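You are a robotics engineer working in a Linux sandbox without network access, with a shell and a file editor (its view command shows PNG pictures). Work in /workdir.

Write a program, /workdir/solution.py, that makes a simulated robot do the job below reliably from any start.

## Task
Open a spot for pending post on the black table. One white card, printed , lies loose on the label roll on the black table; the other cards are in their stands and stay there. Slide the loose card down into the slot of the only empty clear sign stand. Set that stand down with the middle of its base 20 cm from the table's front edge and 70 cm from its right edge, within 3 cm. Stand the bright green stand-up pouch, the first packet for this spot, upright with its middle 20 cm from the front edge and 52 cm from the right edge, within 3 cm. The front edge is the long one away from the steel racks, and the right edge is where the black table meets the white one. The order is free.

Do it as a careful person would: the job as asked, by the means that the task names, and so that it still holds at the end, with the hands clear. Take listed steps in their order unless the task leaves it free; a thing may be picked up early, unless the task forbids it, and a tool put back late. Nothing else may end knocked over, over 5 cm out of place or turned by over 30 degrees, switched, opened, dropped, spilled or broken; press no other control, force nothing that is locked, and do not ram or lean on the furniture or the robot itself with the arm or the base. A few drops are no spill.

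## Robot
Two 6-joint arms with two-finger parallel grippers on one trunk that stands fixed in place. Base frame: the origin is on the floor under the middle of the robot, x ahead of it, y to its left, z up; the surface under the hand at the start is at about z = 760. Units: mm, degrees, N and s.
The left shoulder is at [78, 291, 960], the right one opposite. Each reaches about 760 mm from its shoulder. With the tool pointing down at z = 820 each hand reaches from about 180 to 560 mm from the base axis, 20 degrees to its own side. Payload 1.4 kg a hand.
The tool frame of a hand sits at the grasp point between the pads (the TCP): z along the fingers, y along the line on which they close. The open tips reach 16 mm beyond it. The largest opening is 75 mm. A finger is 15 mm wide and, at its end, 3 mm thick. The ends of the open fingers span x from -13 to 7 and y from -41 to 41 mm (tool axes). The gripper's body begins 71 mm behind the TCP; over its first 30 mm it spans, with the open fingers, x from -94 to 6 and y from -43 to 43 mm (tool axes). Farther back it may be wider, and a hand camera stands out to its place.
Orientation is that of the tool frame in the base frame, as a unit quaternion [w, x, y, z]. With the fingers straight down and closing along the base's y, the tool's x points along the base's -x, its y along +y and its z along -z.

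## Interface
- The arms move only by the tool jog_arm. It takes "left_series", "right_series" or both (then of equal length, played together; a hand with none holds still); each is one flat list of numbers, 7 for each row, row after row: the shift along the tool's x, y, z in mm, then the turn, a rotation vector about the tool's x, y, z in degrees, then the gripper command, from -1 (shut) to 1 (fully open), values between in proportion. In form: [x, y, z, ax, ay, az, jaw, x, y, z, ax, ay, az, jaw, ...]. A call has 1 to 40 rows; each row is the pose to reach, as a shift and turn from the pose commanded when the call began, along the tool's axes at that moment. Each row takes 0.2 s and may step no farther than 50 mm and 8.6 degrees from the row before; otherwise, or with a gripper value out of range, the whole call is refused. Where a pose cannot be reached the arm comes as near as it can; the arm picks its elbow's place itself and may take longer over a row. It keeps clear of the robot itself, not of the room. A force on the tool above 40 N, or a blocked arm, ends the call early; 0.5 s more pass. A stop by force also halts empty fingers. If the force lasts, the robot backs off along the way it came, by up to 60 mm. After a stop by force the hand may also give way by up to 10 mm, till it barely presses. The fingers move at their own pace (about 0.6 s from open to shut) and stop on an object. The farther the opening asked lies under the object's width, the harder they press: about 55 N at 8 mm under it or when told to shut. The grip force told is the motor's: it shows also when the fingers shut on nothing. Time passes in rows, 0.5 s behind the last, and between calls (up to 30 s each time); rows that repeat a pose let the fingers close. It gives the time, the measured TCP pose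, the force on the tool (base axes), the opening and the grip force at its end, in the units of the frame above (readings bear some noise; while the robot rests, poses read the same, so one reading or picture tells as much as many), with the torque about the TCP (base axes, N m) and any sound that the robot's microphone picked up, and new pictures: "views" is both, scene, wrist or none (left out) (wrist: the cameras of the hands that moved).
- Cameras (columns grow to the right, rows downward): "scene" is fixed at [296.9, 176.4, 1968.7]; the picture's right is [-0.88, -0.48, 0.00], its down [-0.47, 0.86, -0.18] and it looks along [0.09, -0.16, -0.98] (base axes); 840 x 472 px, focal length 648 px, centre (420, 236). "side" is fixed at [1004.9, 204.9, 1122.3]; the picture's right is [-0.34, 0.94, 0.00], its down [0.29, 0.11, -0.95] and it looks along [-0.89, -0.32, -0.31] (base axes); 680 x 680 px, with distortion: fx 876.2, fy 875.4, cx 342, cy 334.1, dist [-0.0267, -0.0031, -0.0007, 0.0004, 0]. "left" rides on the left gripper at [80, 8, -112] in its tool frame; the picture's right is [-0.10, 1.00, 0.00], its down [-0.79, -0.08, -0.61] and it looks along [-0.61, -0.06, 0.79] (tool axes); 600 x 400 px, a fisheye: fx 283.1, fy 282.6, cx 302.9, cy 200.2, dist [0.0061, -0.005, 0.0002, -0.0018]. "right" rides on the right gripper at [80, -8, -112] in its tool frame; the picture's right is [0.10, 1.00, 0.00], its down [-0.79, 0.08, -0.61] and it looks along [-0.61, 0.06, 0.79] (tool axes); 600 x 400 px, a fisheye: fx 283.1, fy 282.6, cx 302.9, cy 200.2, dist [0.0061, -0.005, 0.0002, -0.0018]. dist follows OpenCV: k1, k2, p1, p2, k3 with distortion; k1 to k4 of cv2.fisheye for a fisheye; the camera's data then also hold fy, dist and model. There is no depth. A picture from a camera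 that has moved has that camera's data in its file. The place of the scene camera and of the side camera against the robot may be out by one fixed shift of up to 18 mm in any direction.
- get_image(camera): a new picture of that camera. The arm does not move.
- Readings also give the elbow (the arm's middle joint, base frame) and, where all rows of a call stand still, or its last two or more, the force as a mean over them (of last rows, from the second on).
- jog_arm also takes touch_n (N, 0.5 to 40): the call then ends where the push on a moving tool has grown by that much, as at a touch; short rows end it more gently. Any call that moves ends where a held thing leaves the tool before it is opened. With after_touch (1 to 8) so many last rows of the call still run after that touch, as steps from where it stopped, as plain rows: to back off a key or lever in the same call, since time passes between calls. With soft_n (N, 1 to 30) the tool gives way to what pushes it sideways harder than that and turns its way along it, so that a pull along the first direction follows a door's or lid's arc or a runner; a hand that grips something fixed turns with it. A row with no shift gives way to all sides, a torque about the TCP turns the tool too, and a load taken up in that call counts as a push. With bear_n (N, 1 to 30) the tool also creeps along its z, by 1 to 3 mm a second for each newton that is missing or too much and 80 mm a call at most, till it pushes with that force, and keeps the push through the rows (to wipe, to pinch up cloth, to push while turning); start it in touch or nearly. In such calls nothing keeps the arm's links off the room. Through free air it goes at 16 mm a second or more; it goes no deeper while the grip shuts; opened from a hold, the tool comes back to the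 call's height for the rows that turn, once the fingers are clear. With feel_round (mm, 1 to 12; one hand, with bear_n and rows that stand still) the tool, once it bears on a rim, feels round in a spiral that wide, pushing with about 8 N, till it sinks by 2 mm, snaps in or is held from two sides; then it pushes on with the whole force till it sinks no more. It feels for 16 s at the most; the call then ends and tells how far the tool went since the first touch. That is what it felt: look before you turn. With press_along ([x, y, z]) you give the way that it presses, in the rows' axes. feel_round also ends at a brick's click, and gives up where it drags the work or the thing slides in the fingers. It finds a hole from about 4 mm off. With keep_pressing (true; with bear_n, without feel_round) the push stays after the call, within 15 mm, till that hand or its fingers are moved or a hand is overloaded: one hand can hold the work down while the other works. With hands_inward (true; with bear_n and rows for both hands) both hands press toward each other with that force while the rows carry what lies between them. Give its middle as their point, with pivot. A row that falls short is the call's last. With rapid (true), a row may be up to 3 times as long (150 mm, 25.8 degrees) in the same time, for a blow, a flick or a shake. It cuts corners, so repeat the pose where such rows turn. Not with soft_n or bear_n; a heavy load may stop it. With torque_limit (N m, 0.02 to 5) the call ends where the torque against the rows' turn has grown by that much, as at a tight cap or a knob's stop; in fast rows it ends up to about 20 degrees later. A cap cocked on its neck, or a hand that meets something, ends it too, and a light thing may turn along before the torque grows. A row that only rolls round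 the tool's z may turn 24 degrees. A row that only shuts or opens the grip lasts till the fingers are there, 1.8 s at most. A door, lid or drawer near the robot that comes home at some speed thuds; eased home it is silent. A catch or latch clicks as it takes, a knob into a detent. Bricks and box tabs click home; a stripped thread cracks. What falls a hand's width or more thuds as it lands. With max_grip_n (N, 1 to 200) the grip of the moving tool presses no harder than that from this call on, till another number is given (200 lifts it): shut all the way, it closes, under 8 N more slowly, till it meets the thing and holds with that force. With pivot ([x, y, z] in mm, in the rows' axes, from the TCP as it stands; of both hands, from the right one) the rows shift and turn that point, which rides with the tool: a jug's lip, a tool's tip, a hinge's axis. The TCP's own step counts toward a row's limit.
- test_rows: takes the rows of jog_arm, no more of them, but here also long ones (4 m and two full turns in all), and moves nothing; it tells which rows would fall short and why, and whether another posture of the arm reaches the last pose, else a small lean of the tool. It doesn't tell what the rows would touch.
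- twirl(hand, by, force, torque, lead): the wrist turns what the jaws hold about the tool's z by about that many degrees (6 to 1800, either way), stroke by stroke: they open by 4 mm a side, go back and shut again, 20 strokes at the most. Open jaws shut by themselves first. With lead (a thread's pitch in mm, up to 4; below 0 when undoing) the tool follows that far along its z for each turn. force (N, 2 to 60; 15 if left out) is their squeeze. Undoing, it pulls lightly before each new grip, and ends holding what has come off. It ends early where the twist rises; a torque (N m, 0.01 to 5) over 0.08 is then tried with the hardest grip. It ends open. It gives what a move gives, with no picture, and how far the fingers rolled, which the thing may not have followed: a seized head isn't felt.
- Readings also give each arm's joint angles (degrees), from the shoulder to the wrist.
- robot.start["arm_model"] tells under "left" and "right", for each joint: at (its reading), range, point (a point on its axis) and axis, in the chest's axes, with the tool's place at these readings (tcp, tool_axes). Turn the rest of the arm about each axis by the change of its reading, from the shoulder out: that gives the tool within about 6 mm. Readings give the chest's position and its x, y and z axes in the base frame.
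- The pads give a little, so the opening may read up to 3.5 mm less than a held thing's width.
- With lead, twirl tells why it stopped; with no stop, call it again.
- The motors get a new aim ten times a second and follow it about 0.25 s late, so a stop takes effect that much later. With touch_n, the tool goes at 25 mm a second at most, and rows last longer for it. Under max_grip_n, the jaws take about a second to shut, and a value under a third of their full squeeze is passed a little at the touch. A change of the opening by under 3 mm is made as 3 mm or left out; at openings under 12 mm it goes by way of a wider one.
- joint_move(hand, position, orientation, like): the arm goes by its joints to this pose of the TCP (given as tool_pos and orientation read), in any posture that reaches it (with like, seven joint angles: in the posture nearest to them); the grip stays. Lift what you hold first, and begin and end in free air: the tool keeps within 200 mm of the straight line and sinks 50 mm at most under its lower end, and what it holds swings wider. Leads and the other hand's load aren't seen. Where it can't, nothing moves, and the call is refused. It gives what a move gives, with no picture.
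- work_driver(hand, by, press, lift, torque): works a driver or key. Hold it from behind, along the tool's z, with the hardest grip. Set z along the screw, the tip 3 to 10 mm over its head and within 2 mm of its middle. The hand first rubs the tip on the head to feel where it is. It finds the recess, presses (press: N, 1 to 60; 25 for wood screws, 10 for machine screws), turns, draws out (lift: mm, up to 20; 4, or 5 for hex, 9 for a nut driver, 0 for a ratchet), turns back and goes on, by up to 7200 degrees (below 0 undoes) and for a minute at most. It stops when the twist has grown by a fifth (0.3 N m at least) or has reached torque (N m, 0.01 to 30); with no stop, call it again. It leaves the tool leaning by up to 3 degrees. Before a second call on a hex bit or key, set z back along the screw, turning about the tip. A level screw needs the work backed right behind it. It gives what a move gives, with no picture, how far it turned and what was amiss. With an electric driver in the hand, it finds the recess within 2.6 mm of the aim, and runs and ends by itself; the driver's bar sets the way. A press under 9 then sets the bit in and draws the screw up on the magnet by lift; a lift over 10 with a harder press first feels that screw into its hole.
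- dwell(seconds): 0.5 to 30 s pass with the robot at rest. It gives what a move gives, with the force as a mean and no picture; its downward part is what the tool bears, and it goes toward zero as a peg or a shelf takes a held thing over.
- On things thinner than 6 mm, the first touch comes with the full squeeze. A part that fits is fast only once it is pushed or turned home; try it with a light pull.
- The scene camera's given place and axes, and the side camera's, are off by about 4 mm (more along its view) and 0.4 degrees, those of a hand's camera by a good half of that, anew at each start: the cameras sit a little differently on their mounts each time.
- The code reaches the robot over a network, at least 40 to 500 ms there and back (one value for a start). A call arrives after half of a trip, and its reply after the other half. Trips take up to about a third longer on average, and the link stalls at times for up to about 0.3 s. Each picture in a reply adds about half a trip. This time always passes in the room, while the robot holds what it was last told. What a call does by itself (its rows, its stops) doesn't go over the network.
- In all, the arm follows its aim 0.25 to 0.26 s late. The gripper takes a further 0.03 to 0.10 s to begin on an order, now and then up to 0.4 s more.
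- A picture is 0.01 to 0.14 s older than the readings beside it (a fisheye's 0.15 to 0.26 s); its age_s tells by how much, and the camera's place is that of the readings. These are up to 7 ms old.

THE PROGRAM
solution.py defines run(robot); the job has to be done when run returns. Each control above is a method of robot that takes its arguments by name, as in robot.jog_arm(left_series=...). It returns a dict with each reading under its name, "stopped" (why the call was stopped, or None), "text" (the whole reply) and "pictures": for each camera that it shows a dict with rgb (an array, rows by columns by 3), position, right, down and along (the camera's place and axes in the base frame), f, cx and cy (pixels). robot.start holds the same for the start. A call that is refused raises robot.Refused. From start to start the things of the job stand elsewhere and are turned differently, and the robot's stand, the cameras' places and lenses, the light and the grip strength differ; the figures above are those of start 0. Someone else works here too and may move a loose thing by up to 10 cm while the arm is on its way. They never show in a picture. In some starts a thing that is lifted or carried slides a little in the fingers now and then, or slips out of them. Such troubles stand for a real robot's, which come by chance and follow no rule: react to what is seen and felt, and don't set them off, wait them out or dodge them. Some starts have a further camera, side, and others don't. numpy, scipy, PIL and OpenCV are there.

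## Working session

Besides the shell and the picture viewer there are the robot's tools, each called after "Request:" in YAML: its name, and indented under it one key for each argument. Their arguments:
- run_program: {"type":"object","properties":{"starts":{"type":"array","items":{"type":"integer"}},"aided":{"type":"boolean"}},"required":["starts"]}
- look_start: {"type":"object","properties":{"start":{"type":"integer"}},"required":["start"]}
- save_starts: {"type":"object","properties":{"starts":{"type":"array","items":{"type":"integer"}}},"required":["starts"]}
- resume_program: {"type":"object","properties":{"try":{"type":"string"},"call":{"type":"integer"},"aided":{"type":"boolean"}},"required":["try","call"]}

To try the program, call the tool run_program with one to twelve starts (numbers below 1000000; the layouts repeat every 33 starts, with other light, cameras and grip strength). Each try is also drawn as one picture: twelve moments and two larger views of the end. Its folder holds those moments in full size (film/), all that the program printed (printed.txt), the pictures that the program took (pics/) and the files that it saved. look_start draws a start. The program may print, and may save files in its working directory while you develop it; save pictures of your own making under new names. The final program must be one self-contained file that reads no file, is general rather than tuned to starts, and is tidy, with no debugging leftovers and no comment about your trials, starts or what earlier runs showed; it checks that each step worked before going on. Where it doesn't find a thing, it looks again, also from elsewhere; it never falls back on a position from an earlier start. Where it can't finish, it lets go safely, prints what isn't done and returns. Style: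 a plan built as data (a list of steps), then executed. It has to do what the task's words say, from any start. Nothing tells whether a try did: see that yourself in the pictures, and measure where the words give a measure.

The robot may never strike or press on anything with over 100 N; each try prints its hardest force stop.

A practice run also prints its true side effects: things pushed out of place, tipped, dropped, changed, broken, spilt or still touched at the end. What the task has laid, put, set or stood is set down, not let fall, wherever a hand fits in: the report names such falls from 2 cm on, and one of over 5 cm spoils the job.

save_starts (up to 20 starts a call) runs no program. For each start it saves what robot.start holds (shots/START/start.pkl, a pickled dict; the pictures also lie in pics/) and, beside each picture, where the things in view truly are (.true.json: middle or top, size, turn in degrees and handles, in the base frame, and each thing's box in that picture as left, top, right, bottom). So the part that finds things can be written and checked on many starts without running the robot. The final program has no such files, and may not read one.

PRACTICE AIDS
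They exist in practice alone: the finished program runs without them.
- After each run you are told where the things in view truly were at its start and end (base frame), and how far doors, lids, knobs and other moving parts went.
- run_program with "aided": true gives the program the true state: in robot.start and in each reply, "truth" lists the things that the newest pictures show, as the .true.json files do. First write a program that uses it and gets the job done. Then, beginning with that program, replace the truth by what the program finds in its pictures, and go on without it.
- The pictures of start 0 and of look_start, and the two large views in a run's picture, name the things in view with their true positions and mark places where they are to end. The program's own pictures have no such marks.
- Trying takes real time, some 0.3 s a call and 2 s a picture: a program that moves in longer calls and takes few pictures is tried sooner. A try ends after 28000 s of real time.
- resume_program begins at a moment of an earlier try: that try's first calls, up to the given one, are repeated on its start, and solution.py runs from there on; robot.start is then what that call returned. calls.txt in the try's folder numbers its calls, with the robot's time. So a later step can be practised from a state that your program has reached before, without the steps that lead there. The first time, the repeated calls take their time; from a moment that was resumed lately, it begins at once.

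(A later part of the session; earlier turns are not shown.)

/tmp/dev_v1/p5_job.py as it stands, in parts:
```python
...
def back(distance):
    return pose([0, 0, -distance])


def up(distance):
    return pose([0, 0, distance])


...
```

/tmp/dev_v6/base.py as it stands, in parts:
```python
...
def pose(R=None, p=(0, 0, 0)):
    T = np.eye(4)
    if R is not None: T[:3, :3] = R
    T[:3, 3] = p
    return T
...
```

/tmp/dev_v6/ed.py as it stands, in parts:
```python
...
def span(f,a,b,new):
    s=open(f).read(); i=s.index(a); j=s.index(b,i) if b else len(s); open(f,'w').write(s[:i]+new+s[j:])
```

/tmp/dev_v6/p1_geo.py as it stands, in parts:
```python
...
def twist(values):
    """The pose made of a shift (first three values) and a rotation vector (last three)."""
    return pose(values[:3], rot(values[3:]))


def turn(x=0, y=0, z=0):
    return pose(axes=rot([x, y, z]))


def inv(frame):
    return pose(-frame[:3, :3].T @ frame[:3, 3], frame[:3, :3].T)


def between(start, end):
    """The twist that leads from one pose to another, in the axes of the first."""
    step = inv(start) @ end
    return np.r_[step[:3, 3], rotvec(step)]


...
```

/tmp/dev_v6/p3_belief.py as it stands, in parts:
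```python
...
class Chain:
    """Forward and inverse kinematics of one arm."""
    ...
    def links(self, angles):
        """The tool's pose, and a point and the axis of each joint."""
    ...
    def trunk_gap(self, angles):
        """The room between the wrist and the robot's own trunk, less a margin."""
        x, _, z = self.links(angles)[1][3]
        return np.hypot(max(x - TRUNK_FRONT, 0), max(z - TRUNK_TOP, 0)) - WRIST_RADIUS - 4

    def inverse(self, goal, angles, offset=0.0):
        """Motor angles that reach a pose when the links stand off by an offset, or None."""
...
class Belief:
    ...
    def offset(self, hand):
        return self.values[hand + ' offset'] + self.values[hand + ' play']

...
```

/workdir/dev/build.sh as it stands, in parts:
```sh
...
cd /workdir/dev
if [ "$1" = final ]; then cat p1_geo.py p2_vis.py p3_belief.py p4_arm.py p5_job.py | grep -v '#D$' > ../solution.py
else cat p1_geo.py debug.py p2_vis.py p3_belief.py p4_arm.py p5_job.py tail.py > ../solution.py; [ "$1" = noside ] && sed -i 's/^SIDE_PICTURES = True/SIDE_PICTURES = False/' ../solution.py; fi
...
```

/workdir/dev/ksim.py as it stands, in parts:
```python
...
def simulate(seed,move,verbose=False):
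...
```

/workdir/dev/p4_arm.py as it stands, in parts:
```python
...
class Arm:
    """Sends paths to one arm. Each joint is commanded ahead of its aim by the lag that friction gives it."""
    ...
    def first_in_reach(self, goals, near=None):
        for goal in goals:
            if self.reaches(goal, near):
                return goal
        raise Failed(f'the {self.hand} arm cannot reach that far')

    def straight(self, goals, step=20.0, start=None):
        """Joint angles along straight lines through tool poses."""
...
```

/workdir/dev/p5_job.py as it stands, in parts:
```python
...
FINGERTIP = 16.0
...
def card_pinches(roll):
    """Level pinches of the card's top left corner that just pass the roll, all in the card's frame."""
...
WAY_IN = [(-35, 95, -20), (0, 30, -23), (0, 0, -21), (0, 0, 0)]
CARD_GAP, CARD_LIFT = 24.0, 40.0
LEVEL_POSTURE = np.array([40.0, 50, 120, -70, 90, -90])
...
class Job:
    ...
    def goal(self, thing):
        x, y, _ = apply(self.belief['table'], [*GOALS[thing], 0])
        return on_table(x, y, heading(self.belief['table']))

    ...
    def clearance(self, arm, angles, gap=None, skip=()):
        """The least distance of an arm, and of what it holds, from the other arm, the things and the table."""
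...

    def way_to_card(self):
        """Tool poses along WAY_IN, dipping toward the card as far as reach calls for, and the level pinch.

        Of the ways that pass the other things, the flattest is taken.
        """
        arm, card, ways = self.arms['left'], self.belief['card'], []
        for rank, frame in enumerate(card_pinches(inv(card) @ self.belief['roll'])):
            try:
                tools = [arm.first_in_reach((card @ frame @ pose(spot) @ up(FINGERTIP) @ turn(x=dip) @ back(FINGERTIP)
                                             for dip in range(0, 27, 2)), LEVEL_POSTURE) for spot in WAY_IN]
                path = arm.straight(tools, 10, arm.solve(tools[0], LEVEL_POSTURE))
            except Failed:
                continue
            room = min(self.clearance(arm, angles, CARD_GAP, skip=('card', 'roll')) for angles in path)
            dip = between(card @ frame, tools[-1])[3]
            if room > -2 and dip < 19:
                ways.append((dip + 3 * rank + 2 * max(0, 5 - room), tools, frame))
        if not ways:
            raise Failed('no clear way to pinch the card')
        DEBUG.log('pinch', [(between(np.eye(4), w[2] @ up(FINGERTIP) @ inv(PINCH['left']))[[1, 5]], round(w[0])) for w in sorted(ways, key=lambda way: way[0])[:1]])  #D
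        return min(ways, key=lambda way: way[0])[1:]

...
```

```bash
cd /workdir/dev && cat p4_arm.py && cat ksim.py
```

```text
# ---------------------------------------------------------------- moving an arm

FULL_GAP = 75.0
BACKLASH = 0.15  # of the first joint, to either side


class Arm:
    """Sends paths to one arm. Each joint is commanded ahead of its aim by the lag that friction gives it."""

    def __init__(self, robot, belief, hand):
        self.robot, self.belief, self.hand, self.chain = robot, belief, hand, belief.chains[hand]
        self.aim = belief.angles[hand]
        self.command = None
        self.asked_gap = self.gap
        self.sense, self.bias = np.zeros(6), np.zeros(6)
        self.band = np.array([0.27, 0.55, 0.35, 0.28, 0.3, 0.3])

    @property
    def angles(self):
        return self.belief.angles[self.hand]

    @property
    def gap(self):
        return self.belief.gaps[self.hand]

    @property
    def tool(self):
        return self.belief.tool(self.hand)

    def tool_at(self, angles):
        return self.chain.forward(angles + self.belief.offset(self.hand))

    def balls(self, angles, gap=None):
        return self.chain.balls(angles + self.belief.offset(self.hand), self.gap if gap is None else gap)

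    def solve(self, goal, near=None):
        """Joint angles for a tool pose, sought from a posture nearby, by default the present one."""
        for start in (self.aim if near is None else near, self.chain.at):
            angles = self.chain.inverse(goal, start, self.belief.offset(self.hand))
            if angles is not None:
                return angles
        raise Failed(f'the {self.hand} arm cannot reach that far')

    def reaches(self, goal, near=None):
        """Whether a tool pose is within reach with a little to spare."""
        try:
            angles = self.solve(goal, near)
        except Failed:
            return False
        spare = np.minimum(angles - self.chain.low, self.chain.high - angles)
        return spare.min() > 1 and spare[2] > 5 and self.chain.trunk_gap(angles) > 3

    def first_in_reach(self, goals, near=None):
        for goal in goals:
            if self.reaches(goal, near):
                return goal
        raise Failed(f'the {self.hand} arm cannot reach that far')

    def straight(self, goals, step=20.0, start=None):
        """Joint angles along straight lines through tool poses."""
        path = [self.aim if start is None else start]
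        here = self.tool_at(path[0])
        for goal in goals:
            way = between(here, goal)
            count = int(max(norm(way[:3]) / step, norm(way[3:]) / min(5.0, step))) + 1
            for share in np.arange(1, count + 1) / count:
                path.append(self.solve(here @ twist(share * way), path[-1]))
            here = goal
        return path[1:]

    def swing(self, postures):
        """Joint angles along straight lines in joint space."""
        path = [self.aim]
        for posture in postures:
            probes = [self.chain.forward(angles) for angles in np.linspace(path[-1], posture, 9)]
            ways = np.array([between(a, b) for a, b in zip(probes, probes[1:])])
            rows = max(8 * norm(ways[:, :3]).max() / 32, 8 * norm(ways[:, 3:]).max() / 6,
                       np.abs(posture - path[-1]).max() / 9)
            path.extend(np.linspace(path[-1], posture, int(rows) + 2)[1:])
        return path[1:]

    def ways_to(self, posture):
        """Paths to a posture: direct, then raised ever more at the shoulder, then all that after rising straight up."""
        for rise in (0, 60, 120):
            lead = self.straight([up(rise) @ self.tool_at(self.aim)]) if rise else []
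            for lifts in sorted(itertools.product((0, 10, 20, 32), repeat=2), key=sum):
                stops = [np.maximum(angles - lift * np.eye(6)[1], self.chain.low)
                         for angles, lift in zip(([self.aim, *lead][-1], posture), lifts) if lift]
                yield self.swing([*lead, *stops, posture])

    def line(self, *goals, step=20.0, **options):
        self.follow(self.straight(goals, step), **options)

    def follow(self, path, gap=None, **options):
        """Plays joint angles, one set a row."""
        if self.command is None:
            self._anchor()
        self.asked_gap = self.asked_gap if gap is None else gap
        for first in range(0, len(path), 40):
            before, sense, rows, base = self.angles, self.sense, [], inv(self.command)
            turning = self.aim
            for angles in path[first:first + 40]:
                change = angles - turning
                moving = (np.abs(change) > 0.04) | (change * sense > 0)
                sense, turning = np.where(moving, np.sign(change), sense), np.where(moving, angles, turning)
                command = self.chain.forward(angles + self.bias + self.band * sense)
                step = base @ command
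                rows += [*step[:3, 3], *rotvec(step), 2 * self.asked_gap / FULL_GAP - 1]
            series = {self.hand + '_series': [round(float(value), 4) for value in rows]}
            reply = self.robot.jog_arm(**series, **options)
            self.aim, self.command, self.sense = angles, command, sense
            self._read(reply)
            DEBUG.log('  ', self.hand[0], 't', reply['t'], 'n', len(rows) // 7, 'at', self.tool[:3, 3].round(1), 'err', (self.tool[:3, 3] - self.tool_at(self.aim)[:3, 3]).round(1), 'dq', self.angles - self.aim, 'F', reply[self.hand + '_contact_force'], 'gap', self.gap, reply[self.hand + '_grip_force'], reply['stopped'] or '', [l for l in reply['text'].split('\n') if 'sound' in l or 'short' in l] or '')  #D
            astray = norm(between(self.tool, self.tool_at(self.aim))) > 25
            if reply['stopped'] or astray or 'out of reach' in reply['text']:
                self.aim, self.command = self.angles, None
                raise Failed(f'the {self.hand} arm stopped: {reply["stopped"] or "it fell short of its path"}')
            lag = np.clip(self.aim - self.angles, -0.4, 0.4) * (np.abs(self.angles - before) > 0.25)
            self.bias = np.clip(self.bias + 0.45 * lag, -0.9, 0.9)
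            self.band = np.clip(self.band + 0.25 * lag * sense, 0.05, 0.9)

    def grip(self, gap, **options):
        """Opens or shuts the fingers and waits till they stand still."""
        self.asked_gap, self.bias = gap, np.zeros(6)
        for _ in range(4):
            before = self.gap
            reply = self.robot.jog_arm(**{self.hand + '_series': [0.0] * 6 + [2 * gap / FULL_GAP - 1]}, **options)
            self._read(reply)
            DEBUG.log('   grip', self.hand[0], 't', reply['t'], self.tool[:3, 3].round(1), self.gap, reply[self.hand + '_grip_force'], reply['stopped'] or '')  #D
            if reply['stopped'] or 'out of reach' in reply['text']:
                self.aim, self.command = self.angles, None
            if min(abs(self.gap - before), abs(self.gap - gap)) < 1.5:
                break

    def settle(self, goal, within):
        """Trims the joints that came to rest off a pose."""
        for _ in range(2):
            if norm(between(self.tool, goal)[:3]) < within:
                break
            target = self.solve(goal)
            self.aim = np.where(np.abs(target - self.angles) > 0.12, self.angles, target)
            self.follow(np.linspace(self.aim, target, 4)[1:])

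    def _anchor(self):
        """Rows count from the pose last commanded, so make that pose known."""
        self.aim = np.clip(self.angles, self.chain.low, self.chain.high)
        command = self.chain.forward(self.aim)
        x, y, z, w = Rotation.from_matrix(command[:3, :3]).as_quat().tolist()
        self._read(self.robot.joint_move(hand=self.hand, position=command[:3, 3].tolist(), orientation=[w, x, y, z],
                                         like=np.insert(self.aim, 2, 0).tolist()))
        self.command = command

    def _read(self, reply):
        """Joint angles from a reply, sharpened by its finer reading of the tool's place."""
        angles = np.array(reply[self.hand + '_joint angles'])[JOINTS]
        tool, points, axes = self.chain.links(angles)
        slope = np.cross(axes, tool[:3, 3] - points).T * np.radians(1)
        miss = reply[self.hand + '_tool_pos'] - tool[:3, 3]
        angles = angles + slope.T @ np.linalg.solve(slope @ slope.T + 5 * np.eye(3), miss)
        angles[0] = np.clip(self.aim[0], angles[0] - BACKLASH, angles[0] + BACKLASH) if abs(
            angles[0] - self.angles[0]) < BACKLASH else angles[0] - BACKLASH * self.sense[0]
        self.belief.gaps[self.hand] = reply[self.hand + '_finger_gap']
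        self.belief.moved(self.hand, angles)


# ---------------------------------------------------------------- keeping clear of things

def box(xs, ys, zs):
    """A box as its middle and its half sizes."""
    limits = np.array([xs, ys, zs], float)
    return limits.mean(1), np.ptp(limits, axis=1) / 2


BOXES = {
    'stand': [box((-88, 88), (-52, 52), (0, 4)), box((36, 88), (-52, 52), (0, 60))],
    'pouch': [box((-50, 50), (-half, half), (0, top)) for half, top in ((27, 45), (20, 90), (12, 140))],
    'roll': [box((-36, 36), (-18, 18), (0, 67)), box((-18, 18), (-36, 36), (0, 67)),
             box((-29, 29), (-29, 29), (0, 67))],
    'card': [box((-34, 34), (-45, 45), (-1, 1))],
}


def skin(thing):
    """Points all over a thing, in its own frame."""
    return np.vstack([middle + half * corners(*[np.linspace(-1, 1, int(size // 12) + 2) for size in half])
                      for middle, half in BOXES[thing]])


def distance_to(thing, place, points):
    """Distances of points from a thing; below zero inside it."""
    local = apply(inv(place), points)
    beyond = np.array([np.abs(local - middle) - half for middle, half in BOXES[thing]])
    return (norm(np.maximum(beyond, 0)) + np.minimum(beyond.max(-1), 0)).min(0)


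def gap_between(balls, others):
    return (norm(balls[0][:, None] - others[0]) - balls[1][:, None] - others[1]).min()
# kinematic simulator: perfect perception (with field of view), no dynamics.  ksim.py first last [move]
from lib import *
import io,contextlib
def simulate(seed,move,verbose=False):
    R=np.random.default_rng(seed); st=pickle.load(open(f'../shots/{seed%33}/start.pkl','rb')); T=truth0(seed)
    W={'table':on_table(*T['table'],0),'stand':on_table(*T['stand'],0),'pouch':on_table(*T['pouch'],0),'roll':on_table(*T['roll'],0),'card':on_table(*T['card'],0,67.5)}
    sh=pose([*R.normal(size=2)*5,0]); W={k:sh@v for k,v in W.items()}
    notes=[]; state={'move':None if move=='noise' else move,'job':None}; worst={}
    class Rob:
        start=st; calls=[]
        class Refused(Exception): pass
    def coworker(arm):
        th=state['move']; B=arm.belief
        if th and norm(arm.tool[:3,3]-W[th][:3,3])<260:
            state['move']=None
            for _ in range(200):
                a=R.uniform(0,360); d=R.uniform(40,100); new=pose(rot([0,0,a])@[d,0,0])@W[th]@turn(z=R.uniform(-15,15)); P=apply(new,skin(th))
                if P[:,0].min()>W['table'][0,3] and all(distance_to(o,W[o],P).min()>(25 if th=='roll' else 8) for o in BOXES if o!=th and (th,o)!=('roll','card')):
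                    if th=='roll': W['card']=new@inv(W[th])@W['card']
                    notes.append(f'moved {th} {(new-W[th])[:2,3].round()} {heading(new):.0f}'); W[th]=new; break
    def follow(self,path,gap=None,**o):
        B=self.belief
        if gap is not None: B.gaps[self.hand]=gap
        prev=self.aim
        for q in path:
            step=between(self.chain.forward(prev),self.chain.forward(q))
            if norm(step[:3])>45 or norm(step[3:])>7.8 or np.abs(q-prev).max()>25: notes.append(f'JUMP {(q-prev).round()}')
            prev=q; p,r=self.balls(q)
            for th in BOXES:
                if th in B and B.holder[th]: continue
                d=(distance_to(th,W[th],p)-r); fn=sys._getframe(1); names=[]
                while fn:
                    if fn.f_code.co_name=='place': state['thing']=fn.f_locals['thing']
                    names.append(fn.f_code.co_name); fn=fn.f_back
                ctx=[n for n in names if n in ('travel','take_card','insert_card','place','recover')][0]
                if ctx=='place' and th==state.get('thing'): d=d[16:]
                if ctx=='take_card' and th in ('card','roll') or ctx=='insert_card' and th in ('card','stand'): d=d[16:]
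                if d.min()<0: worst[ctx,self.hand[0],th]=min(worst.get((ctx,self.hand[0],th),0),round(d.min()))
        self.aim=B.angles[self.hand]=path[-1]; coworker(self)
    def grip(self,gap,**o): self.belief.gaps[self.hand]=max(gap,3)
    def view(self,cam):
        v=copy.copy(views[cam])
        if cam in MOUNTS: v.clear=v._clear_of_gripper(self.belief.gaps[cam])
        return v
    def observe(B,v,th,*a):
        if not B.holder.get(th):
            old=B.values.get(th); B.values[th]=W[th]; B.holder[th]=None
        rel=inv(B.camera(v.camera))@B[th]; seen=trace(B._unhidden(v,th),rel,*B.shapes[th].outline(rel))[2].mean()
        if seen<(0.15 if th=='table' else 0.3) and not B.holder[th]:
            if old is None: del B.values[th]
            else: B.values[th]=old
        return float(seen>=(0.15 if th=='table' else 0.3))
    def reset(B,name,value,sigma,holder=None):
        if B.holder.get(name) and not holder: W[name]=value@(twist(R.uniform(-1,1,6)*[13,13,0,0,0,7]) if move=='noise' and name!='card' else np.eye(4)); notes.append(f'{name}{between(value,W[name])[[0,1,5]].round()}')
        B.values[name],B.holder[name]=(R.normal(size=6)*OFFSET_SIGMA*.8 if 'offset' in name else value),holder
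    views={c:View(c,st['pictures'][c],None if c=='scene' else 75) for c in ('scene','left','right')}
    Arm.follow,Arm.grip,Job.view,Belief.observe,Belief.find,Belief.reset,Belief.loosen=follow,grip,view,observe,observe,reset,lambda *a:None
    def place(j,th): state['thing']=th; _place(j,th)
    Job.place=place; Belief.in_view=lambda *a:True; Job.under_lips=lambda *a:True; DEBUG.side=lambda j:None; DEBUG.keep='echo' if verbose else False
    out=io.StringIO(); t=time.time()
    if verbose: run(Rob())
    else:
        with contextlib.redirect_stdout(out): run(Rob())
    o=list(dict.fromkeys(out.getvalue().strip().split('\n')))
    if o!=['Done.'] or worst or any('JUMP' in n for n in notes): print(seed,T['table'],notes[:3],worst,o[:3],o[-1][:60] if len(o)>3 else '',f'{time.time()-t:.0f}s',flush=True)
_place=Job.place
if __name__=='__main__':
    a,b=int(sys.argv[1]),int(sys.argv[2])
    for s in range(a,b+1): simulate(s,sys.argv[3] if len(sys.argv)>3 else None,a==b)
```

```bash
cd /workdir/dev && timeout 500 python3 ksim.py 150 150 stand 2>&1 | cut -c1-220 | tail -40
```

```text
see scene card 1.00 n0 [460.3 -65.5 827.5] 0.00 
see scene pouch 0.00 n0 [440.3  34.5 760. ] 0.00 
see scene table 0.00 n0 [ 240.3 -485.5  760. ] 0.00 
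see scene roll 0.00 n0 [450.3 -65.5 760. ] 0.00 
pinch [(array([44.5,  0. ]), 3)]
see left card 1.00 n0 [460.3 -65.5 827.5] 0.00 
see left roll 0.00 n0 [450.3 -65.5 760. ] 0.00 
pinch [(array([44.5,  0. ]), 3)]
Trouble: the left arm cannot reach that far
TROUBLE the left arm cannot reach that far @ insert_card bring_card take_card line straight solve
see scene stand 1.00 n0 [440.3 214.5 760. ] 0.00 
see scene pouch 1.00 n0 [440.3  34.5 760. ] 0.00 
see scene table 0.00 n0 [ 240.3 -485.5  760. ] 0.00 
see scene card 0.00 n0 [460.3 -65.5 827.5] 0.00 
see scene roll 0.00 n0 [450.3 -65.5 760. ] 0.00 
STEP get the card all the way down
Trouble: the card is not in the slot
TROUBLE the card is not in the slot @ push_card_home
see scene stand 1.00 n0 [440.3 214.5 760. ] 0.00 
see scene pouch 1.00 n0 [440.3  34.5 760. ] 0.00 
see scene table 0.00 n0 [ 240.3 -485.5  760. ] 0.00 
see scene card 0.00 n0 [460.3 -65.5 827.5] 0.00 
see scene roll 0.00 n0 [450.3 -65.5 760. ] 0.00 
Trouble: the card is not in the slot
TROUBLE the card is not in the slot @ push_card_home
see scene stand 1.00 n0 [440.3 214.5 760. ] 0.00 
see scene pouch 1.00 n0 [440.3  34.5 760. ] 0.00 
see scene table 0.00 n0 [ 240.3 -485.5  760. ] 0.00 
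see scene card 0.00 n0 [460.3 -65.5 827.5] 0.00 
see scene roll 0.00 n0 [450.3 -65.5 760. ] 0.00 
STEP get the hands clear
STEP set the stand down on its spot
miss stand [0. 0.]
miss stand [0. 0.]
STEP stand the pouch on its spot
miss pouch [0. 0.]
miss pouch [0. 0.]
STEP get the hands clear
Not done: bring the card to the stand; slide the card into the slot; get the card all the way down
150 [ 240. -490.] ['moved stand [85. 49.] 13', 'stand[0. 0. 0.]', 'pouch[0. 0. 0.]'] {} ['']  11s
```

```bash
cd /workdir/dev && cat > /tmp/k1.py <<'EOF'
import sys; sys.path.insert(0,'/workdir/dev')
import ksim
from lib import *
import traceback
orig=Arm.solve
n=[0]
def solve(self,goal,near=None):
    try: return orig(self,goal,near)
    except Failed:
        names=[f.name+':'+f.line for f in traceback.extract_stack() if f.name in('take_card','reaches','bring_card','way_to_card')]
        if not any('reaches' in x or 'way_to_card' in x for x in names) and n[0]<4:
            n[0]+=1
            print('XX',names[-1:],goal[:3,3].round(1),None if near is None else near.round(1),self.chain.low,self.chain.high,file=sys.stderr)
        raise
Arm.solve=solve
ksim.simulate(int(sys.argv[1]),sys.argv[2])
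EOF
python3 /tmp/k1.py 150 stand; python3 /tmp/k1.py 513 noise; cat p1_geo.py
```

```text
150 [ 240. -490.] ['moved stand [85. 49.] 13', 'stand[0. 0. 0.]', 'pouch[0. 0. 0.]'] {} ['Trouble: the left arm cannot reach that far', 'Trouble: the card is not in the slot', 'Not done: bring the card to the stand; slide the card into the slot; get the card all the way down']  12s
513 [ 240. -490.] ['stand[ 9. -8. -6.]', 'pouch[-6. 13.  4.]'] {} ['Trouble: the left arm cannot reach that far', 'Trouble: the card is not in the slot', 'Not done: bring the card to the stand; slide the card into the slot; get the card all the way down']  13s
"""Open a spot for pending post: place the sign stand and the pouch, and slide the card into the stand.

Lengths are in mm and angles in degrees; poses are 4 x 4 matrices. One Kalman filter holds the poses of
the things together with the errors of the arms and cameras, and is fed by fitting outlines to pictures.
"""
import copy
import itertools
from collections import namedtuple

import cv2
import numpy as np
from scipy.optimize import least_squares
from scipy.spatial.transform import Rotation


class Failed(Exception):
    """A step did not work out."""


# ---------------------------------------------------------------- geometry

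def rot(vector):
    return cv2.Rodrigues(np.radians(np.asarray(vector, float)))[0]


def rotvec(matrix):
    return np.degrees(Rotation.from_matrix(matrix[:3, :3]).as_rotvec())


def pose(place=(0, 0, 0), axes=None):
    frame = np.eye(4)
    frame[:3, 3] = place
    if axes is not None:
        frame[:3, :3] = axes
    return frame


def twist(values):
    """The pose made of a shift (first three values) and a rotation vector (last three)."""
    return pose(values[:3], rot(values[3:]))


def turn(x=0, y=0, z=0):
    return pose(axes=rot([x, y, z]))


def inv(frame):
    return pose(-frame[:3, :3].T @ frame[:3, 3], frame[:3, :3].T)


def between(start, end):
    """The twist that leads from one pose to another, in the axes of the first."""
    step = inv(start) @ end
    return np.r_[step[:3, 3], rotvec(step)]


def apply(frame, points):
    return np.asarray(points, float) @ frame[:3, :3].T + frame[:3, 3]


def norm(vectors):
    return np.linalg.norm(vectors, axis=-1)


def unit(vectors):
    vectors = np.asarray(vectors, float)
    return vectors / (norm(vectors)[..., None] + 1e-12)


def orthonormal(columns):
    return Rotation.from_matrix(np.column_stack(columns)).as_matrix()


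def heading(frame):
    return float(np.degrees(np.arctan2(frame[1, 0], frame[0, 0])))


def tilt(frame):
    return float(np.degrees(np.arccos(np.clip(frame[2, 2], -1, 1))))


def corners(xs, ys, zs):
    return np.array(list(itertools.product(xs, ys, zs)), float)


def up(distance):
    return pose([0, 0, distance])


def back(distance):
    return pose([0, 0, -distance])


def on_table(x, y, yaw, height=0.0):
    return pose([x, y, TABLE_Z + height], rot([0, 0, yaw]))


# ---------------------------------------------------------------- the job and the sizes of its things

TABLE_Z, TABLE_THICKNESS, TABLE_GAP = 760.0, 18.0, 10.0
GOALS = {'stand': (200.0, 700.0), 'pouch': (200.0, 520.0)}  # from the front and the right edge
REACH = 720.0

# Card: origin in its middle, x from its top edge to its bottom edge, z out of the printed face.
CARD_HEIGHT, CARD_WIDTH, CARD_THICKNESS = 68.0, 90.0, 1.0
ROLL_RADIUS, ROLL_HEIGHT = 36.0, 67.0

# Pouch: origin in the middle of its foot, x along its seam.
POUCH_LENGTH, POUCH_WIDTH, POUCH_HEIGHT = 100.0, 53.0, 140.0

# Stand: origin under the middle of its base, x toward the foot of the leaning panel.
# MOUTH lies on the panel's face at its top edge, x down the slot, z out of the face.
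STAND_LENGTH, STAND_WIDTH, STAND_HEIGHT = 176.0, 104.0, 52.0
MOUTH = pose([44.3, 0, 50.9]) @ turn(y=52) @ pose([0, 0, 1.5])
SLOT_DEPTH, SLOT_HALF_WIDTH, SLOT_GAP, LIP_HALF_SPAN = 57.8, 46.5, 2.4, 41.7

# The hand cameras in the tool frame: place, then the picture's right, down and view direction.
MOUNTS = {
    hand: pose([80, 8 * side, -112], orthonormal([[-0.099 * side, 0.995, 0], [-0.790, -0.079 * side, -0.608],
                                                  [-0.605, -0.060 * side, 0.794]]))
    for hand, side in (('left', 1), ('right', -1))}

XX ['take_card:arm.line(pinch, step=4)'] [411.  -21.  829.2] [ 63.1  54.5 115.2 -60.2 151.4 -77.2] [-145.5  -85.5   22.   -85.5    4.5 -115.5] [170.5 115.5 172.5  85.5 175.5 115.5]
XX ['take_card:arm.line(pinch, step=4)'] [411.  -21.  829.2] [ 63.1  54.5 115.2 -60.2 151.4 -77.2] [-145.5  -85.5   22.   -85.5    4.5 -115.5] [170.5 115.5 172.5  85.5 175.5 115.5]
XX ['take_card:arm.line(pinch, step=4)'] [411.  -21.  829.2] [ 63.1  54.5 115.2 -60.2 151.4 -77.2] [-145.5  -85.5   22.   -85.5    4.5 -115.5] [170.5 115.5 172.5  85.5 175.5 115.5]
XX ['take_card:arm.line(pinch, step=4)'] [411.  -21.  829.2] [ 63.1  54.5 115.2 -60.2 151.4 -77.2] [-145.5  -85.5   22.   -85.5    4.5 -115.5] [170.5 115.5 172.5  85.5 175.5 115.5]
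XX ['take_card:arm.line(pinch, step=4)'] [411.2 -24.3 829.7] [ 63.3  54.7 114.1 -59.1 152.7 -70.6] [-145.5  -85.5   22.   -85.5    4.5 -115.5] [170.5 115.5 172.5  85.5 175.5 115.5]
XX ['take_card:arm.line(pinch, step=4)'] [411.2 -24.3 829.7] [ 63.3  54.7 114.1 -59.1 152.7 -70.6] [-145.5  -85.5   22.   -85.5    4.5 -115.5] [170.5 115.5 172.5  85.5 175.5 115.5]
XX ['take_card:arm.line(pinch, step=4)'] [411.2 -24.3 829.7] [ 63.3  54.7 114.1 -59.1 152.7 -70.6] [-145.5  -85.5   22.   -85.5    4.5 -115.5] [170.5 115.5 172.5  85.5 175.5 115.5]
XX ['take_card:arm.line(pinch, step=4)'] [411.2 -24.3 829.7] [ 63.3  54.7 114.1 -59.1 152.7 -70.6] [-145.5  -85.5   22.   -85.5    4.5 -115.5] [170.5 115.5 172.5  85.5 175.5 115.5]
```

```bash
cd /workdir/dev && cat p3_belief.py
```

```text
# ---------------------------------------------------------------- the arms' kinematics

JOINTS = [0, 1, 3, 4, 5, 6]  # the readings that belong to real joints
TRUNK_FRONT, TRUNK_TOP, WRIST_RADIUS = 174.0, 870.0, 37.0


class Chain:
    """Forward and inverse kinematics of one arm."""

    def __init__(self, start, hand):
        model = start['arm_model'][hand]
        self.at, self.points = np.array(model['at'])[JOINTS], np.array(model['point'])[JOINTS]
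        self.axes = unit(np.array(model['axis'])[JOINTS])
        self.low, self.high = (np.array(model['range'], float)[JOINTS] + [2.5, -2.5]).T
        self.low[2] = 22.0  # short of a stretched elbow
        self.tool = pose(model['tcp'], orthonormal(model['tool_axes']))
        self.chest = pose(start['chest position'], orthonormal(start['chest axes']))

    def links(self, angles):
        """The tool's pose, and a point and the axis of each joint."""
        frame, points, axes = self.chest, [], []
        for point, axis, change in zip(self.points, self.axes, angles - self.at):
            points.append(apply(frame, point))
            axes.append(frame[:3, :3] @ axis)
            turned = rot(axis * change)
            frame = frame @ pose(point - turned @ point, turned)
        return frame @ self.tool, np.array(points), np.array(axes)

    def forward(self, angles):
        return self.links(angles)[0]

    def trunk_gap(self, angles):
        """The room between the wrist and the robot's own trunk, less a margin."""
        x, _, z = self.links(angles)[1][3]
        return np.hypot(max(x - TRUNK_FRONT, 0), max(z - TRUNK_TOP, 0)) - WRIST_RADIUS - 4

    def inverse(self, goal, angles, offset=0.0):
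        """Motor angles that reach a pose when the links stand off by an offset, or None."""
        for _ in range(50):
            tool, points, axes = self.links(angles + offset)
            error = np.r_[goal[:3, 3] - tool[:3, 3], 200 * np.radians(rotvec(goal @ inv(tool)))]
            if norm(error) < 0.03:
                return angles if self.trunk_gap(angles) > 0 else None
            slope = np.vstack([np.cross(axes, tool[:3, 3] - points).T, 200 * axes.T])
            step = np.degrees(np.linalg.solve(slope.T @ slope + 25 * np.eye(6), slope.T @ error))
            before, angles = angles, np.clip(angles + step * min(1, 20 / np.abs(step).max()), self.low, self.high)
            if np.abs(angles - before).max() < 1e-4:
                break
        return None

    def balls(self, angles, gap):
        """Middles and radii of balls that cover the hand, its camera and the forearm."""
        tool, joints, _ = self.links(angles)
        finger = np.array([[1, 2, 9, 5], [0, 4, -10, 7], [-16, 4, -10, 7], [-2, 8, -35, 10], [-36, 6, -35, 10],
                           [-6, 11, -60, 13], [-44, 11, -60, 13], [-82, 11, -60, 13]]) + [0, gap / 2, 0, 0]
        body = [[x, y, -82, 16] for x in (-8, -44, -80) for y in (-30, 0, 30)]
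        rest = [[-44, 0, -120, 33], [-44, 0, -165, 33], [15, 0, -115, 14], [45, 0, -115, 14], [88, 0, -120, 26]]
        hand = np.vstack([finger, finger * [1, -1, 1, 1], body, rest])
        links = np.vstack([joints[4] + 25 * unit(joints[4] - joints[5]), np.linspace(joints[3], joints[2], 6)])
        return np.vstack([apply(tool, hand[:, :3]), links]), np.r_[hand[:, 3], np.full(len(links), WRIST_RADIUS)]


# ---------------------------------------------------------------- what the robot believes

OFFSET_SIGMA = (0.9, 1.3, 0.9, 2.0, 1.6, 3.0)     # between the motors' readings and the links
PLAY_SIGMA = (0.1, 0.08, 0.08, 0.12, 0.15, 0.15)  # the part of that which changes with each move
DRIFT = 0.03                                      # of the offsets, by the root of the degrees travelled
SLIDES = {'stand': (2, 2, 2, 2, 1, 2), 'pouch': (4, 3, 4, 1, 1.5, 2), 'card': (2, 2, 0, 0, 0, 3)}  # in the fingers


class Belief:
    """A Kalman filter over blocks of six values: poses of cameras and things, and errors of joints."""

    def __init__(self, start):
        self.chains = {hand: Chain(start, hand) for hand in MOUNTS}
        self.angles = {hand: np.array(start[hand + '_joint angles'])[JOINTS] for hand in MOUNTS}
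        self.gaps = {hand: start[hand + '_finger_gap'] for hand in MOUNTS}
        self.shapes = dict(SHAPES)
        self.values, self.holder, self.cov = {}, {}, np.zeros((0, 0))
        scene = start['pictures']['scene']
        axes = orthonormal([scene['right'], scene['down'], scene['along']])
        self.reset('scene', pose(scene['position'], axes), (9, 9, 10, 0.4, 0.4, 0.4))
        for hand, mount in MOUNTS.items():
            self.reset(hand + ' mount', mount, (1.2, 1.2, 1.2, 0.25, 0.25, 0.25))
            self.reset(hand + ' offset', np.zeros(6), OFFSET_SIGMA)
            self.reset(hand + ' play', np.zeros(6), PLAY_SIGMA)

    def _block(self, name):
        first = 6 * list(self.values).index(name)
        return slice(first, first + 6)

    def reset(self, name, value, sigma, holder=None):
        """Starts a block anew. The pose of a thing with a holder is kept in that hand's tool frame."""
        if name not in self.values:
            self.cov = np.pad(self.cov, (0, 6))
        self.values[name], self.holder[name] = value, holder
        block = self._block(name)
        self.cov[block, :] = self.cov[:, block] = 0
        self.loosen(name, sigma)

    def loosen(self, name, sigma):
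        block = self._block(name)
        self.cov[block, block] += np.diag(np.square(sigma, dtype=float) + 1e-4)

    def snapshot(self):
        return dict(self.values), dict(self.holder), self.cov.copy()

    def restore(self, snapshot):
        self.values, self.holder, self.cov = dict(snapshot[0]), dict(snapshot[1]), snapshot[2].copy()

    def moved(self, hand, angles):
        """Takes in new motor angles; the farther a joint went, the less is left of its former play."""
        travel = np.abs(angles - self.angles[hand])
        kept = np.exp(-travel / 0.5)
        self.loosen(hand + ' offset', DRIFT * np.sqrt(travel))
        self.angles[hand] = angles
        block = self._block(hand + ' play')
        self.values[hand + ' play'] = self.values[hand + ' play'] * kept
        self.cov[block, :] *= kept[:, None]
        self.cov[:, block] *= kept
        self.loosen(hand + ' play', np.sqrt(1 - kept ** 2) * PLAY_SIGMA)

    def offset(self, hand):
        return self.values[hand + ' offset'] + self.values[hand + ' play']

    def tool(self, hand):
        return self.chains[hand].forward(self.angles[hand] + self.offset(hand))

    def camera(self, name):
        return self.tool(name) @ self.values[name + ' mount'] if name in MOUNTS else self.values[name]

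    def balls(self, hand):
        return self.chains[hand].balls(self.angles[hand] + self.offset(hand), self.gaps[hand])

    def __contains__(self, thing):
        return thing in self.values

    def __getitem__(self, thing):
        if thing not in self:
            raise Failed(f'the {thing} has not been found')
        holder = self.holder[thing]
        return self.tool(holder) @ self.values[thing] if holder else self.values[thing]

    def _nudged(self, name, step):
        value = self.values[name]
        return value @ twist(step) if value.ndim == 2 else value + step

    def _expect(self, camera, thing):
        """A thing's pose in a camera, and its slope against the whole state."""
        relative = inv(self.camera(camera)) @ self[thing]
        slope = np.zeros((6, len(self.cov)))
        for name, value in list(self.values.items()):
            if name.split()[0] in (camera, thing, self.holder[thing]):
                for index, step in enumerate(0.01 * np.eye(6)):
                    self.values[name] = self._nudged(name, step)
                    changed = between(relative, inv(self.camera(camera)) @ self[thing])
                    slope[:, self._block(name).start + index] = changed / 0.01
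                    self.values[name] = value
        return relative, slope

    def _shift(self, change):
        for name in self.values:
            self.values[name] = self._nudged(name, change[self._block(name)])

    def _unhidden(self, view, thing):
        """A picture less the parts where arms or other things may hide this thing."""
        solids = [apply(self[other], solid) for other, shape in self.shapes.items()
                  if other in self and other not in (thing, 'table') for solid in shape.opaque]
        ball = unit(corners(*[(-1, 0, 1)] * 3))
        solids += [middle + radius * ball for hand in MOUNTS if hand != view.camera
                   for middle, radius in zip(*self.balls(hand))]
        to_camera = inv(self.camera(view.camera))
        distance = norm((to_camera @ self[thing])[:3, 3]) + (np.inf if thing == 'table' else 60)
        solids = [apply(to_camera, solid) for solid in solids]
        return view.without([solid for solid in solids if norm(solid.mean(0)) < distance])

    def in_view(self, view, thing):
        """Whether a picture ought to show most of a thing's outline."""
        relative = inv(self.camera(view.camera)) @ self[thing]
        return trace(self._unhidden(view, thing), relative, *self.shapes[thing].outline(relative))[2].mean() > 0.5

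    def observe(self, view, thing, most_surprise=4.5):
        """Looks for a thing where it is believed to be and learns from it. Returns the score, 0 if unseen."""
        shape, view = self.shapes[thing], self._unhidden(view, thing)
        relative, slope = self._expect(view.camera, thing)
        doubt = np.diag(np.square(shape.doubt))
        spread = slope @ self.cov @ slope.T + 1e-4 * np.eye(6)
        fit = fit_outline(view, shape, relative, spread + doubt)
        DEBUG.fit(view, thing, fit)  #D
        if fit.score < shape.enough + 0.1 * max(0.0, fit.surprise - 2.3) or fit.surprise > most_surprise:
            return 0.0
        gain = self.cov @ slope.T @ np.linalg.inv(spread)
        seen = relative @ twist(spread @ np.linalg.solve(spread + doubt, fit.shift))
        for _ in range(3):
            self._shift(gain @ between(inv(self.camera(view.camera)) @ self[thing], seen))
        slope = self._expect(view.camera, thing)[1]
        spread = slope @ self.cov @ slope.T + doubt
        gain = self.cov @ slope.T @ np.linalg.inv(spread)
        self.cov = self.cov - gain @ (spread - fit.cov) @ gain.T
        self.cov = (self.cov + self.cov.T) / 2
        return fit.score

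    def find(self, view, thing, within=np.inf):
        """Looks for a thing where it was, then near there, then within a distance. Returns as observe does."""
        before = self.snapshot()
        top, best = 0.0, before
        for count, (least, fresh) in enumerate(self._guesses(view, thing, within)):
            score = self.observe(view, thing, min(4.0 + count, 5.5))
            if score > max(least, top + 0.07) and (not fresh or self.shapes[thing].plausible(
                    view, inv(self.camera(view.camera)) @ self[thing])):
                top, best = score, self.snapshot()
                DEBUG.best = (*DEBUG.last[:3], f'{DEBUG.last[3]}' + (f'g{count}' if count else ''))  #D
            self.restore(before)
            if top > 0.88:
                break
        self.restore(best)
        DEBUG.last = DEBUG.best if top else DEBUG.last  #D
        return top

    def _guesses(self, view, thing, within):
        """Sets up one guess after the other; yields the score it needs, and whether it is a fresh start."""
        convincing = self.shapes[thing].enough + 0.22 if thing in self else 0.0
        if self.holder.get(thing):
            for size in (0, 1, 3):
                self.loosen(thing, size * np.array(SLIDES[thing]))
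                yield 0.0, False
        elif thing in self:
            yield 0.0, False
            self.loosen(thing, (4, 4, 0, 0, 0, 3))
            yield 0.0, False
            self._suppose(view.camera, thing, self[thing], (20, 20, 0, 0, 0, 8))
            yield convincing, False
        if thing in self and view.camera in MOUNTS:
            self.loosen((self.holder[thing] or view.camera) + ' offset', 0.8 * np.array(OFFSET_SIGMA))
            yield convincing, False
        if not self.holder.get(thing):
            for place, sigma in self.shapes[thing].seeds(view, self.camera(view.camera)):
                if thing not in self or norm((place - self[thing])[:2, 3]) < within:
                    self._suppose(view.camera, thing, place, sigma)
                    yield convincing, True

    def _suppose(self, camera, thing, place, sigma):
        """Starts a thing anew, its place and heading roughly known as that camera sees them."""
        self.reset(thing, place, (200, 200, 0, 0, 0, 45))
        free = np.flatnonzero(sigma)
        slope = self._expect(camera, thing)[1][free]
        spread = slope @ self.cov @ slope.T + np.diag(np.square(sigma)[free])
        self.cov = self.cov - self.cov @ slope.T @ np.linalg.solve(spread, slope @ self.cov)
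```

```bash
cd /workdir/dev && cat > /tmp/k2.py <<'EOF'
import sys; sys.path.insert(0,'/workdir/dev')
import ksim
from lib import *
import traceback
orig=Job.way_to_card
n=[0]
def w(self):
    tools,frame=orig(self)
    n[0]+=1
    if n[0]==2:
        arm=self.arms['left']; q=LEVEL_POSTURE
        for t in tools:
            q=arm.solve(t,q); print('T',t[:3,3].round(1),between(self.belief['card']@frame,t)[3].round(1),q.round(1),arm.chain.trunk_gap(q).round(1),file=sys.stderr)
        q=arm.solve(tools[-2],q); way=between(tools[-2],tools[-1])
        tg=Chain.trunk_gap; Chain.trunk_gap=lambda s,a:1
        for s in np.linspace(0,1,12):
            q2=arm.chain.inverse(tools[-2]@twist(s*way),q,self.belief.offset('left'))
            print(round(s,2),None if q2 is None else (q2.round(1),tg(arm.chain,q2).round(1), arm.chain.links(q2)[1][3].round(1)),file=sys.stderr)
        Chain.trunk_gap=tg
    return tools,frame
Job.way_to_card=w
ksim.simulate(int(sys.argv[1]),sys.argv[2])
EOF
python3 /tmp/k2.py 150 stand; python3 /tmp/k2.py 513 noise
```

```text
150 [ 240. -490.] ['moved stand [85. 49.] 13', 'stand[0. 0. 0.]', 'pouch[0. 0. 0.]'] {} ['Trouble: the left arm cannot reach that far', 'Trouble: the card is not in the slot', 'Not done: bring the card to the stand; slide the card into the slot; get the card all the way down']  12s
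513 [ 240. -490.] ['stand[ 9. -8. -6.]', 'pouch[-6. 13.  4.]'] {} ['Trouble: the left arm cannot reach that far', 'Trouble: the card is not in the slot', 'Not done: bring the card to the stand; slide the card into the slot; get the card all the way down']  13sT [401.3 -56.  922.5] 0.0 [ 66.1  47.9 110.6 -66.4 155.4 -92.8] 28.2
T [398.5 -21.  859.7] 8.0 [ 64.2  47.9 118.2 -55.8 152.5 -76.4] 12.6
T [400.7 -21.  830.8] 12.0 [ 63.7  50.1 116.2 -48.3 150.6 -69.6] 9.9
T [421.3 -21.  827.5] 0.0 [ 61.6  64.4 110.1 -82.4 150.9 -92.8] 7.4
0.0 (array([ 63.7,  50.1, 116.2, -48.3, 150.6, -69.6]), np.float64(9.9), array([210.2,  -3.9, 905.8]))
0.09 (array([ 63.6,  51.2, 116. , -51.5, 150.9, -71.7]), np.float64(6.3), array([210.8,  -3. , 899.8]))
0.18 (array([ 63.4,  52.4, 115.8, -54.8, 151.1, -73.7]), np.float64(3.3), array([211.5,  -2.2, 893.6]))
0.27 (array([ 63.2,  53.6, 115.5, -58. , 151.3, -75.8]), np.float64(1.1), array([212.3,  -1.5, 887.4]))
0.36 (array([ 63. ,  54.9, 115.1, -61.3, 151.4, -77.9]), np.float64(-0.3), array([213.2,  -0.9, 881.1]))
0.45 (array([ 62.9,  56.2, 114.6, -64.5, 151.5, -80.1]), np.float64(-0.6), array([214.2,  -0.4, 874.7]))
0.55 (array([ 62.7,  57.5, 114.1, -67.6, 151.5, -82.2]), np.float64(0.3), array([215.3,  -0.1, 868.3]))
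0.64 (array([ 62.5,  58.9, 113.4, -70.8, 151.5, -84.3]), np.float64(1.5), array([216.5,   0.1, 861.8]))
0.73 (array([ 62.3,  60.2, 112.7, -73.8, 151.4, -86.5]), np.float64(2.8), array([217.8,   0.3, 855.3]))
0.82 (array([ 62. ,  61.6, 111.9, -76.8, 151.3, -88.6]), np.float64(4.2), array([219.2,   0.3, 848.9]))
0.91 (array([ 61.8,  63. , 111.1, -79.7, 151.2, -90.7]), np.float64(5.7), array([220.7,   0.1, 842.4]))
1.0 (array([ 61.6,  64.4, 110.1, -82.4, 150.9, -92.8]), np.float64(7.4), array([222.4,  -0.1, 836. ]))
T [401.4 -59.3 922.5] 0.0 [ 66.4  50.4 109.3 -71.5 157.5 -89.8] 18.2
T [398.6 -24.3 859.7] 8.0 [ 64.6  50.2 116.9 -60.7 154.5 -73.3] 4.2
T [400.9 -24.3 831.4] 14.0 [ 63.9  50.7 114.6 -47.5 151.6 -63.4] 10.9
T [421.5 -24.3 828.1] 2.0 [ 61.9  64.2 110.1 -81.9 152.9 -86. ] 5.9
0.0 (array([ 63.9,  50.7, 114.6, -47.5, 151.6, -63.4]), np.float64(10.9), array([211.8,  -9.1, 905.6]))
0.09 (array([ 63.7,  51.7, 114.6, -50.6, 152. , -65.3]), np.float64(7.5), array([212.2,  -8. , 899.8]))
0.18 (array([ 63.6,  52.8, 114.5, -53.8, 152.3, -67.2]), np.float64(4.4), array([212.7,  -6.9, 893.9]))
0.27 (array([ 63.4,  53.9, 114.3, -57. , 152.5, -69.2]), np.float64(2.1), array([213.2,  -5.8, 887.8]))
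0.36 (array([ 63.2,  55.1, 114.1, -60.2, 152.8, -71.3]), np.float64(0.5), array([213.8,  -4.9, 881.7]))
0.45 (array([ 63.1,  56.3, 113.7, -63.4, 152.9, -73.4]), np.float64(-0.1), array([214.5,  -4.1, 875.4]))
0.55 (array([ 62.9,  57.6, 113.3, -66.6, 153. , -75.5]), np.float64(0.3), array([215.3,  -3.3, 869.1]))
0.64 (array([ 62.7,  58.9, 112.9, -69.8, 153.1, -77.6]), np.float64(1.2), array([216.2,  -2.7, 862.7]))
0.73 (array([ 62.5,  60.2, 112.3, -72.9, 153.1, -79.7]), np.float64(2.2), array([217.2,  -2.2, 856.3]))
0.82 (array([ 62.3,  61.5, 111.6, -76. , 153.1, -81.8]), np.float64(3.3), array([218.3,  -1.7, 849.8]))
0.91 (array([ 62.1,  62.9, 110.9, -79. , 153. , -83.9]), np.float64(4.6), array([219.6,  -1.4, 843.3]))
1.0 (array([ 61.9,  64.2, 110.1, -81.9, 152.9, -86. ]), np.float64(5.9), array([220.9,  -1.3, 836.8]))
```

```bash
cd /workdir && for r in runs/01[3-8]_start*; do echo "$(basename $r) $(grep -a '^pinch' $r/log.txt | tail -1 | cut -c1-70)"; done | awk '{$1=""; print}' | sed 's/array(\[ *[0-9.]*,//' | sort | uniq -c | sort -rn | head -30
```

```text
     16  pinch [( -10. ]), 0)]
     15  pinch [( -10.]), 0)]
      3  pinch [( 0.]), 3)]
      3  pinch [( -10. ]), 9, 0)]
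      2  pinch [( 10. ]), 6)]
      2  pinch [( 0. ]), 7, 0)]
      2  pinch [( -10. ]), 6, 0)]
      2  pinch [( -10. ]), 12, 0)]
      1  pinch [( 10.]), 19, 0)]
      1  pinch [( 10.]), 17, 0)]
      1  pinch [( 0.]), 13, 0)]
      1  pinch [( 0.]), 13)]
      1  pinch [( 0. ]), 13)]
      1  pinch [( -10.]), 7, 0)]
      1  pinch [( -10.]), 19, 0)]
      1  pinch [( -10.]), 17, 0)]
      1  pinch [( -10.]), 16, 0)]
      1  pinch [( -10.]), 13, 0)]
      1  pinch [( -10. ]), 8, 0)]
      1  pinch [( -10. ]), 7, 0)]
      1  pinch [( -10. ]), 5, 0)]
      1  pinch [( -10. ]), 2)]
      1  pinch [( -10. ]), 16, 0)]
      1  pinch [( -10. ]), 14, 0)]
      1  pinch [( -10. ]), 11, 0)]
      1 
```

```bash
cd /workdir/dev && cat > /tmp/e.py <<'EOF'
import sys; sys.path.insert(0,'/workdir/dev')
from ed import *
span('p5_job.py','    def way_to_card(self):','        if not ways:','''    def way_in(self, level):
        """Tool poses along WAY_IN to a level pinch, dipping toward it as far as reach calls for, and their path."""
        arm = self.arms['left']
        for least in (0, 4, 8, 12):
            dips = [up(FINGERTIP) @ turn(x=dip) @ back(FINGERTIP) for dip in range(least, 27, 2)]
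            try:
                tools = [arm.first_in_reach((level @ pose(spot) @ dip for dip in dips), LEVEL_POSTURE)
                         for spot in WAY_IN]
                path = arm.straight(tools, 4, arm.solve(tools[0], LEVEL_POSTURE))
            except Failed:
                continue
            if min(map(arm.chain.trunk_gap, path)) > 1:
                return tools, path
        return [], []

    def way_to_card(self):
        """The flattest way in that passes the other things, and its pinch."""
        arm, card, ways = self.arms['left'], self.belief['card'], []
        for rank, frame in enumerate(card_pinches(inv(card) @ self.belief['roll'])):
            tools, path = self.way_in(card @ frame)
            if tools:
                room = min(self.clearance(arm, angles, CARD_GAP, skip=('card', 'roll')) for angles in path)
                dip = between(card @ frame, tools[-1])[3]
                if room > -2 and dip < 19:
                    ways.append((dip + 3 * rank + 2 * max(0, 5 - room), tools, frame))
''')
EOF
cat ed.py; python3 /tmp/e.py; grep -n -A42 'def way_in' p5_job.py | cut -c1-130
```

```text
def sub(f,a,b,n=1):
    s=open(f).read(); assert s.count(a)>=1,(f,a); assert n!=1 or s.count(a)==1,(f,a,s.count(a)); open(f,'w').write(s.replace(a,b))
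def span(f,a,b,new):
    s=open(f).read(); i=s.index(a); j=s.index(b,i) if b else len(s); open(f,'w').write(s[:i]+new+s[j:])
369:    def way_in(self, level):
370-        """Tool poses along WAY_IN to a level pinch, dipping toward it as far as reach calls for, and their path."""
371-        arm = self.arms['left']
372-        for least in (0, 4, 8, 12):
373-            dips = [up(FINGERTIP) @ turn(x=dip) @ back(FINGERTIP) for dip in range(least, 27, 2)]
374-            try:
375-                tools = [arm.first_in_reach((level @ pose(spot) @ dip for dip in dips), LEVEL_POSTURE)
376-                         for spot in WAY_IN]
377-                path = arm.straight(tools, 4, arm.solve(tools[0], LEVEL_POSTURE))
378-            except Failed:
379-                continue
380-            if min(map(arm.chain.trunk_gap, path)) > 1:
381-                return tools, path
382-        return [], []
383-
384-    def way_to_card(self):
385-        """The flattest way in that passes the other things, and its pinch."""
386-        arm, card, ways = self.arms['left'], self.belief['card'], []
387-        for rank, frame in enumerate(card_pinches(inv(card) @ self.belief['roll'])):
388-            tools, path = self.way_in(card @ frame)
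389-            if tools:
390-                room = min(self.clearance(arm, angles, CARD_GAP, skip=('card', 'roll')) for angles in path)
391-                dip = between(card @ frame, tools[-1])[3]
392-                if room > -2 and dip < 19:
393-                    ways.append((dip + 3 * rank + 2 * max(0, 5 - room), tools, frame))
394-        if not ways:
395-            raise Failed('no clear way to pinch the card')
396-        DEBUG.log('pinch', [(between(np.eye(4), w[2] @ up(FINGERTIP) @ inv(PINCH['left']))[[1, 5]], round(w[0])) for w in sort
397-        return min(ways, key=lambda way: way[0])[1:]
398-
399-    def take_card(self):
400-        """The left hand pinches the corner of the card that juts out over the roll."""
401-        belief, arm = self.belief, self.arms['left']
402-        self.locate('card')
403-        for _ in range(4):
404-            aimed = belief['card']
405-            self.travel(arm, arm.solve(self.way_to_card()[0][0], LEVEL_POSTURE), gap=CARD_GAP)
406-            view = self.view('left')
407-            if not self.find(view, 'card'):
408-                raise Failed('lost sight of the card')
409-            self.refine(view, [])
410-            if norm(between(aimed, belief['card'])) < 20:
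411-                break
```

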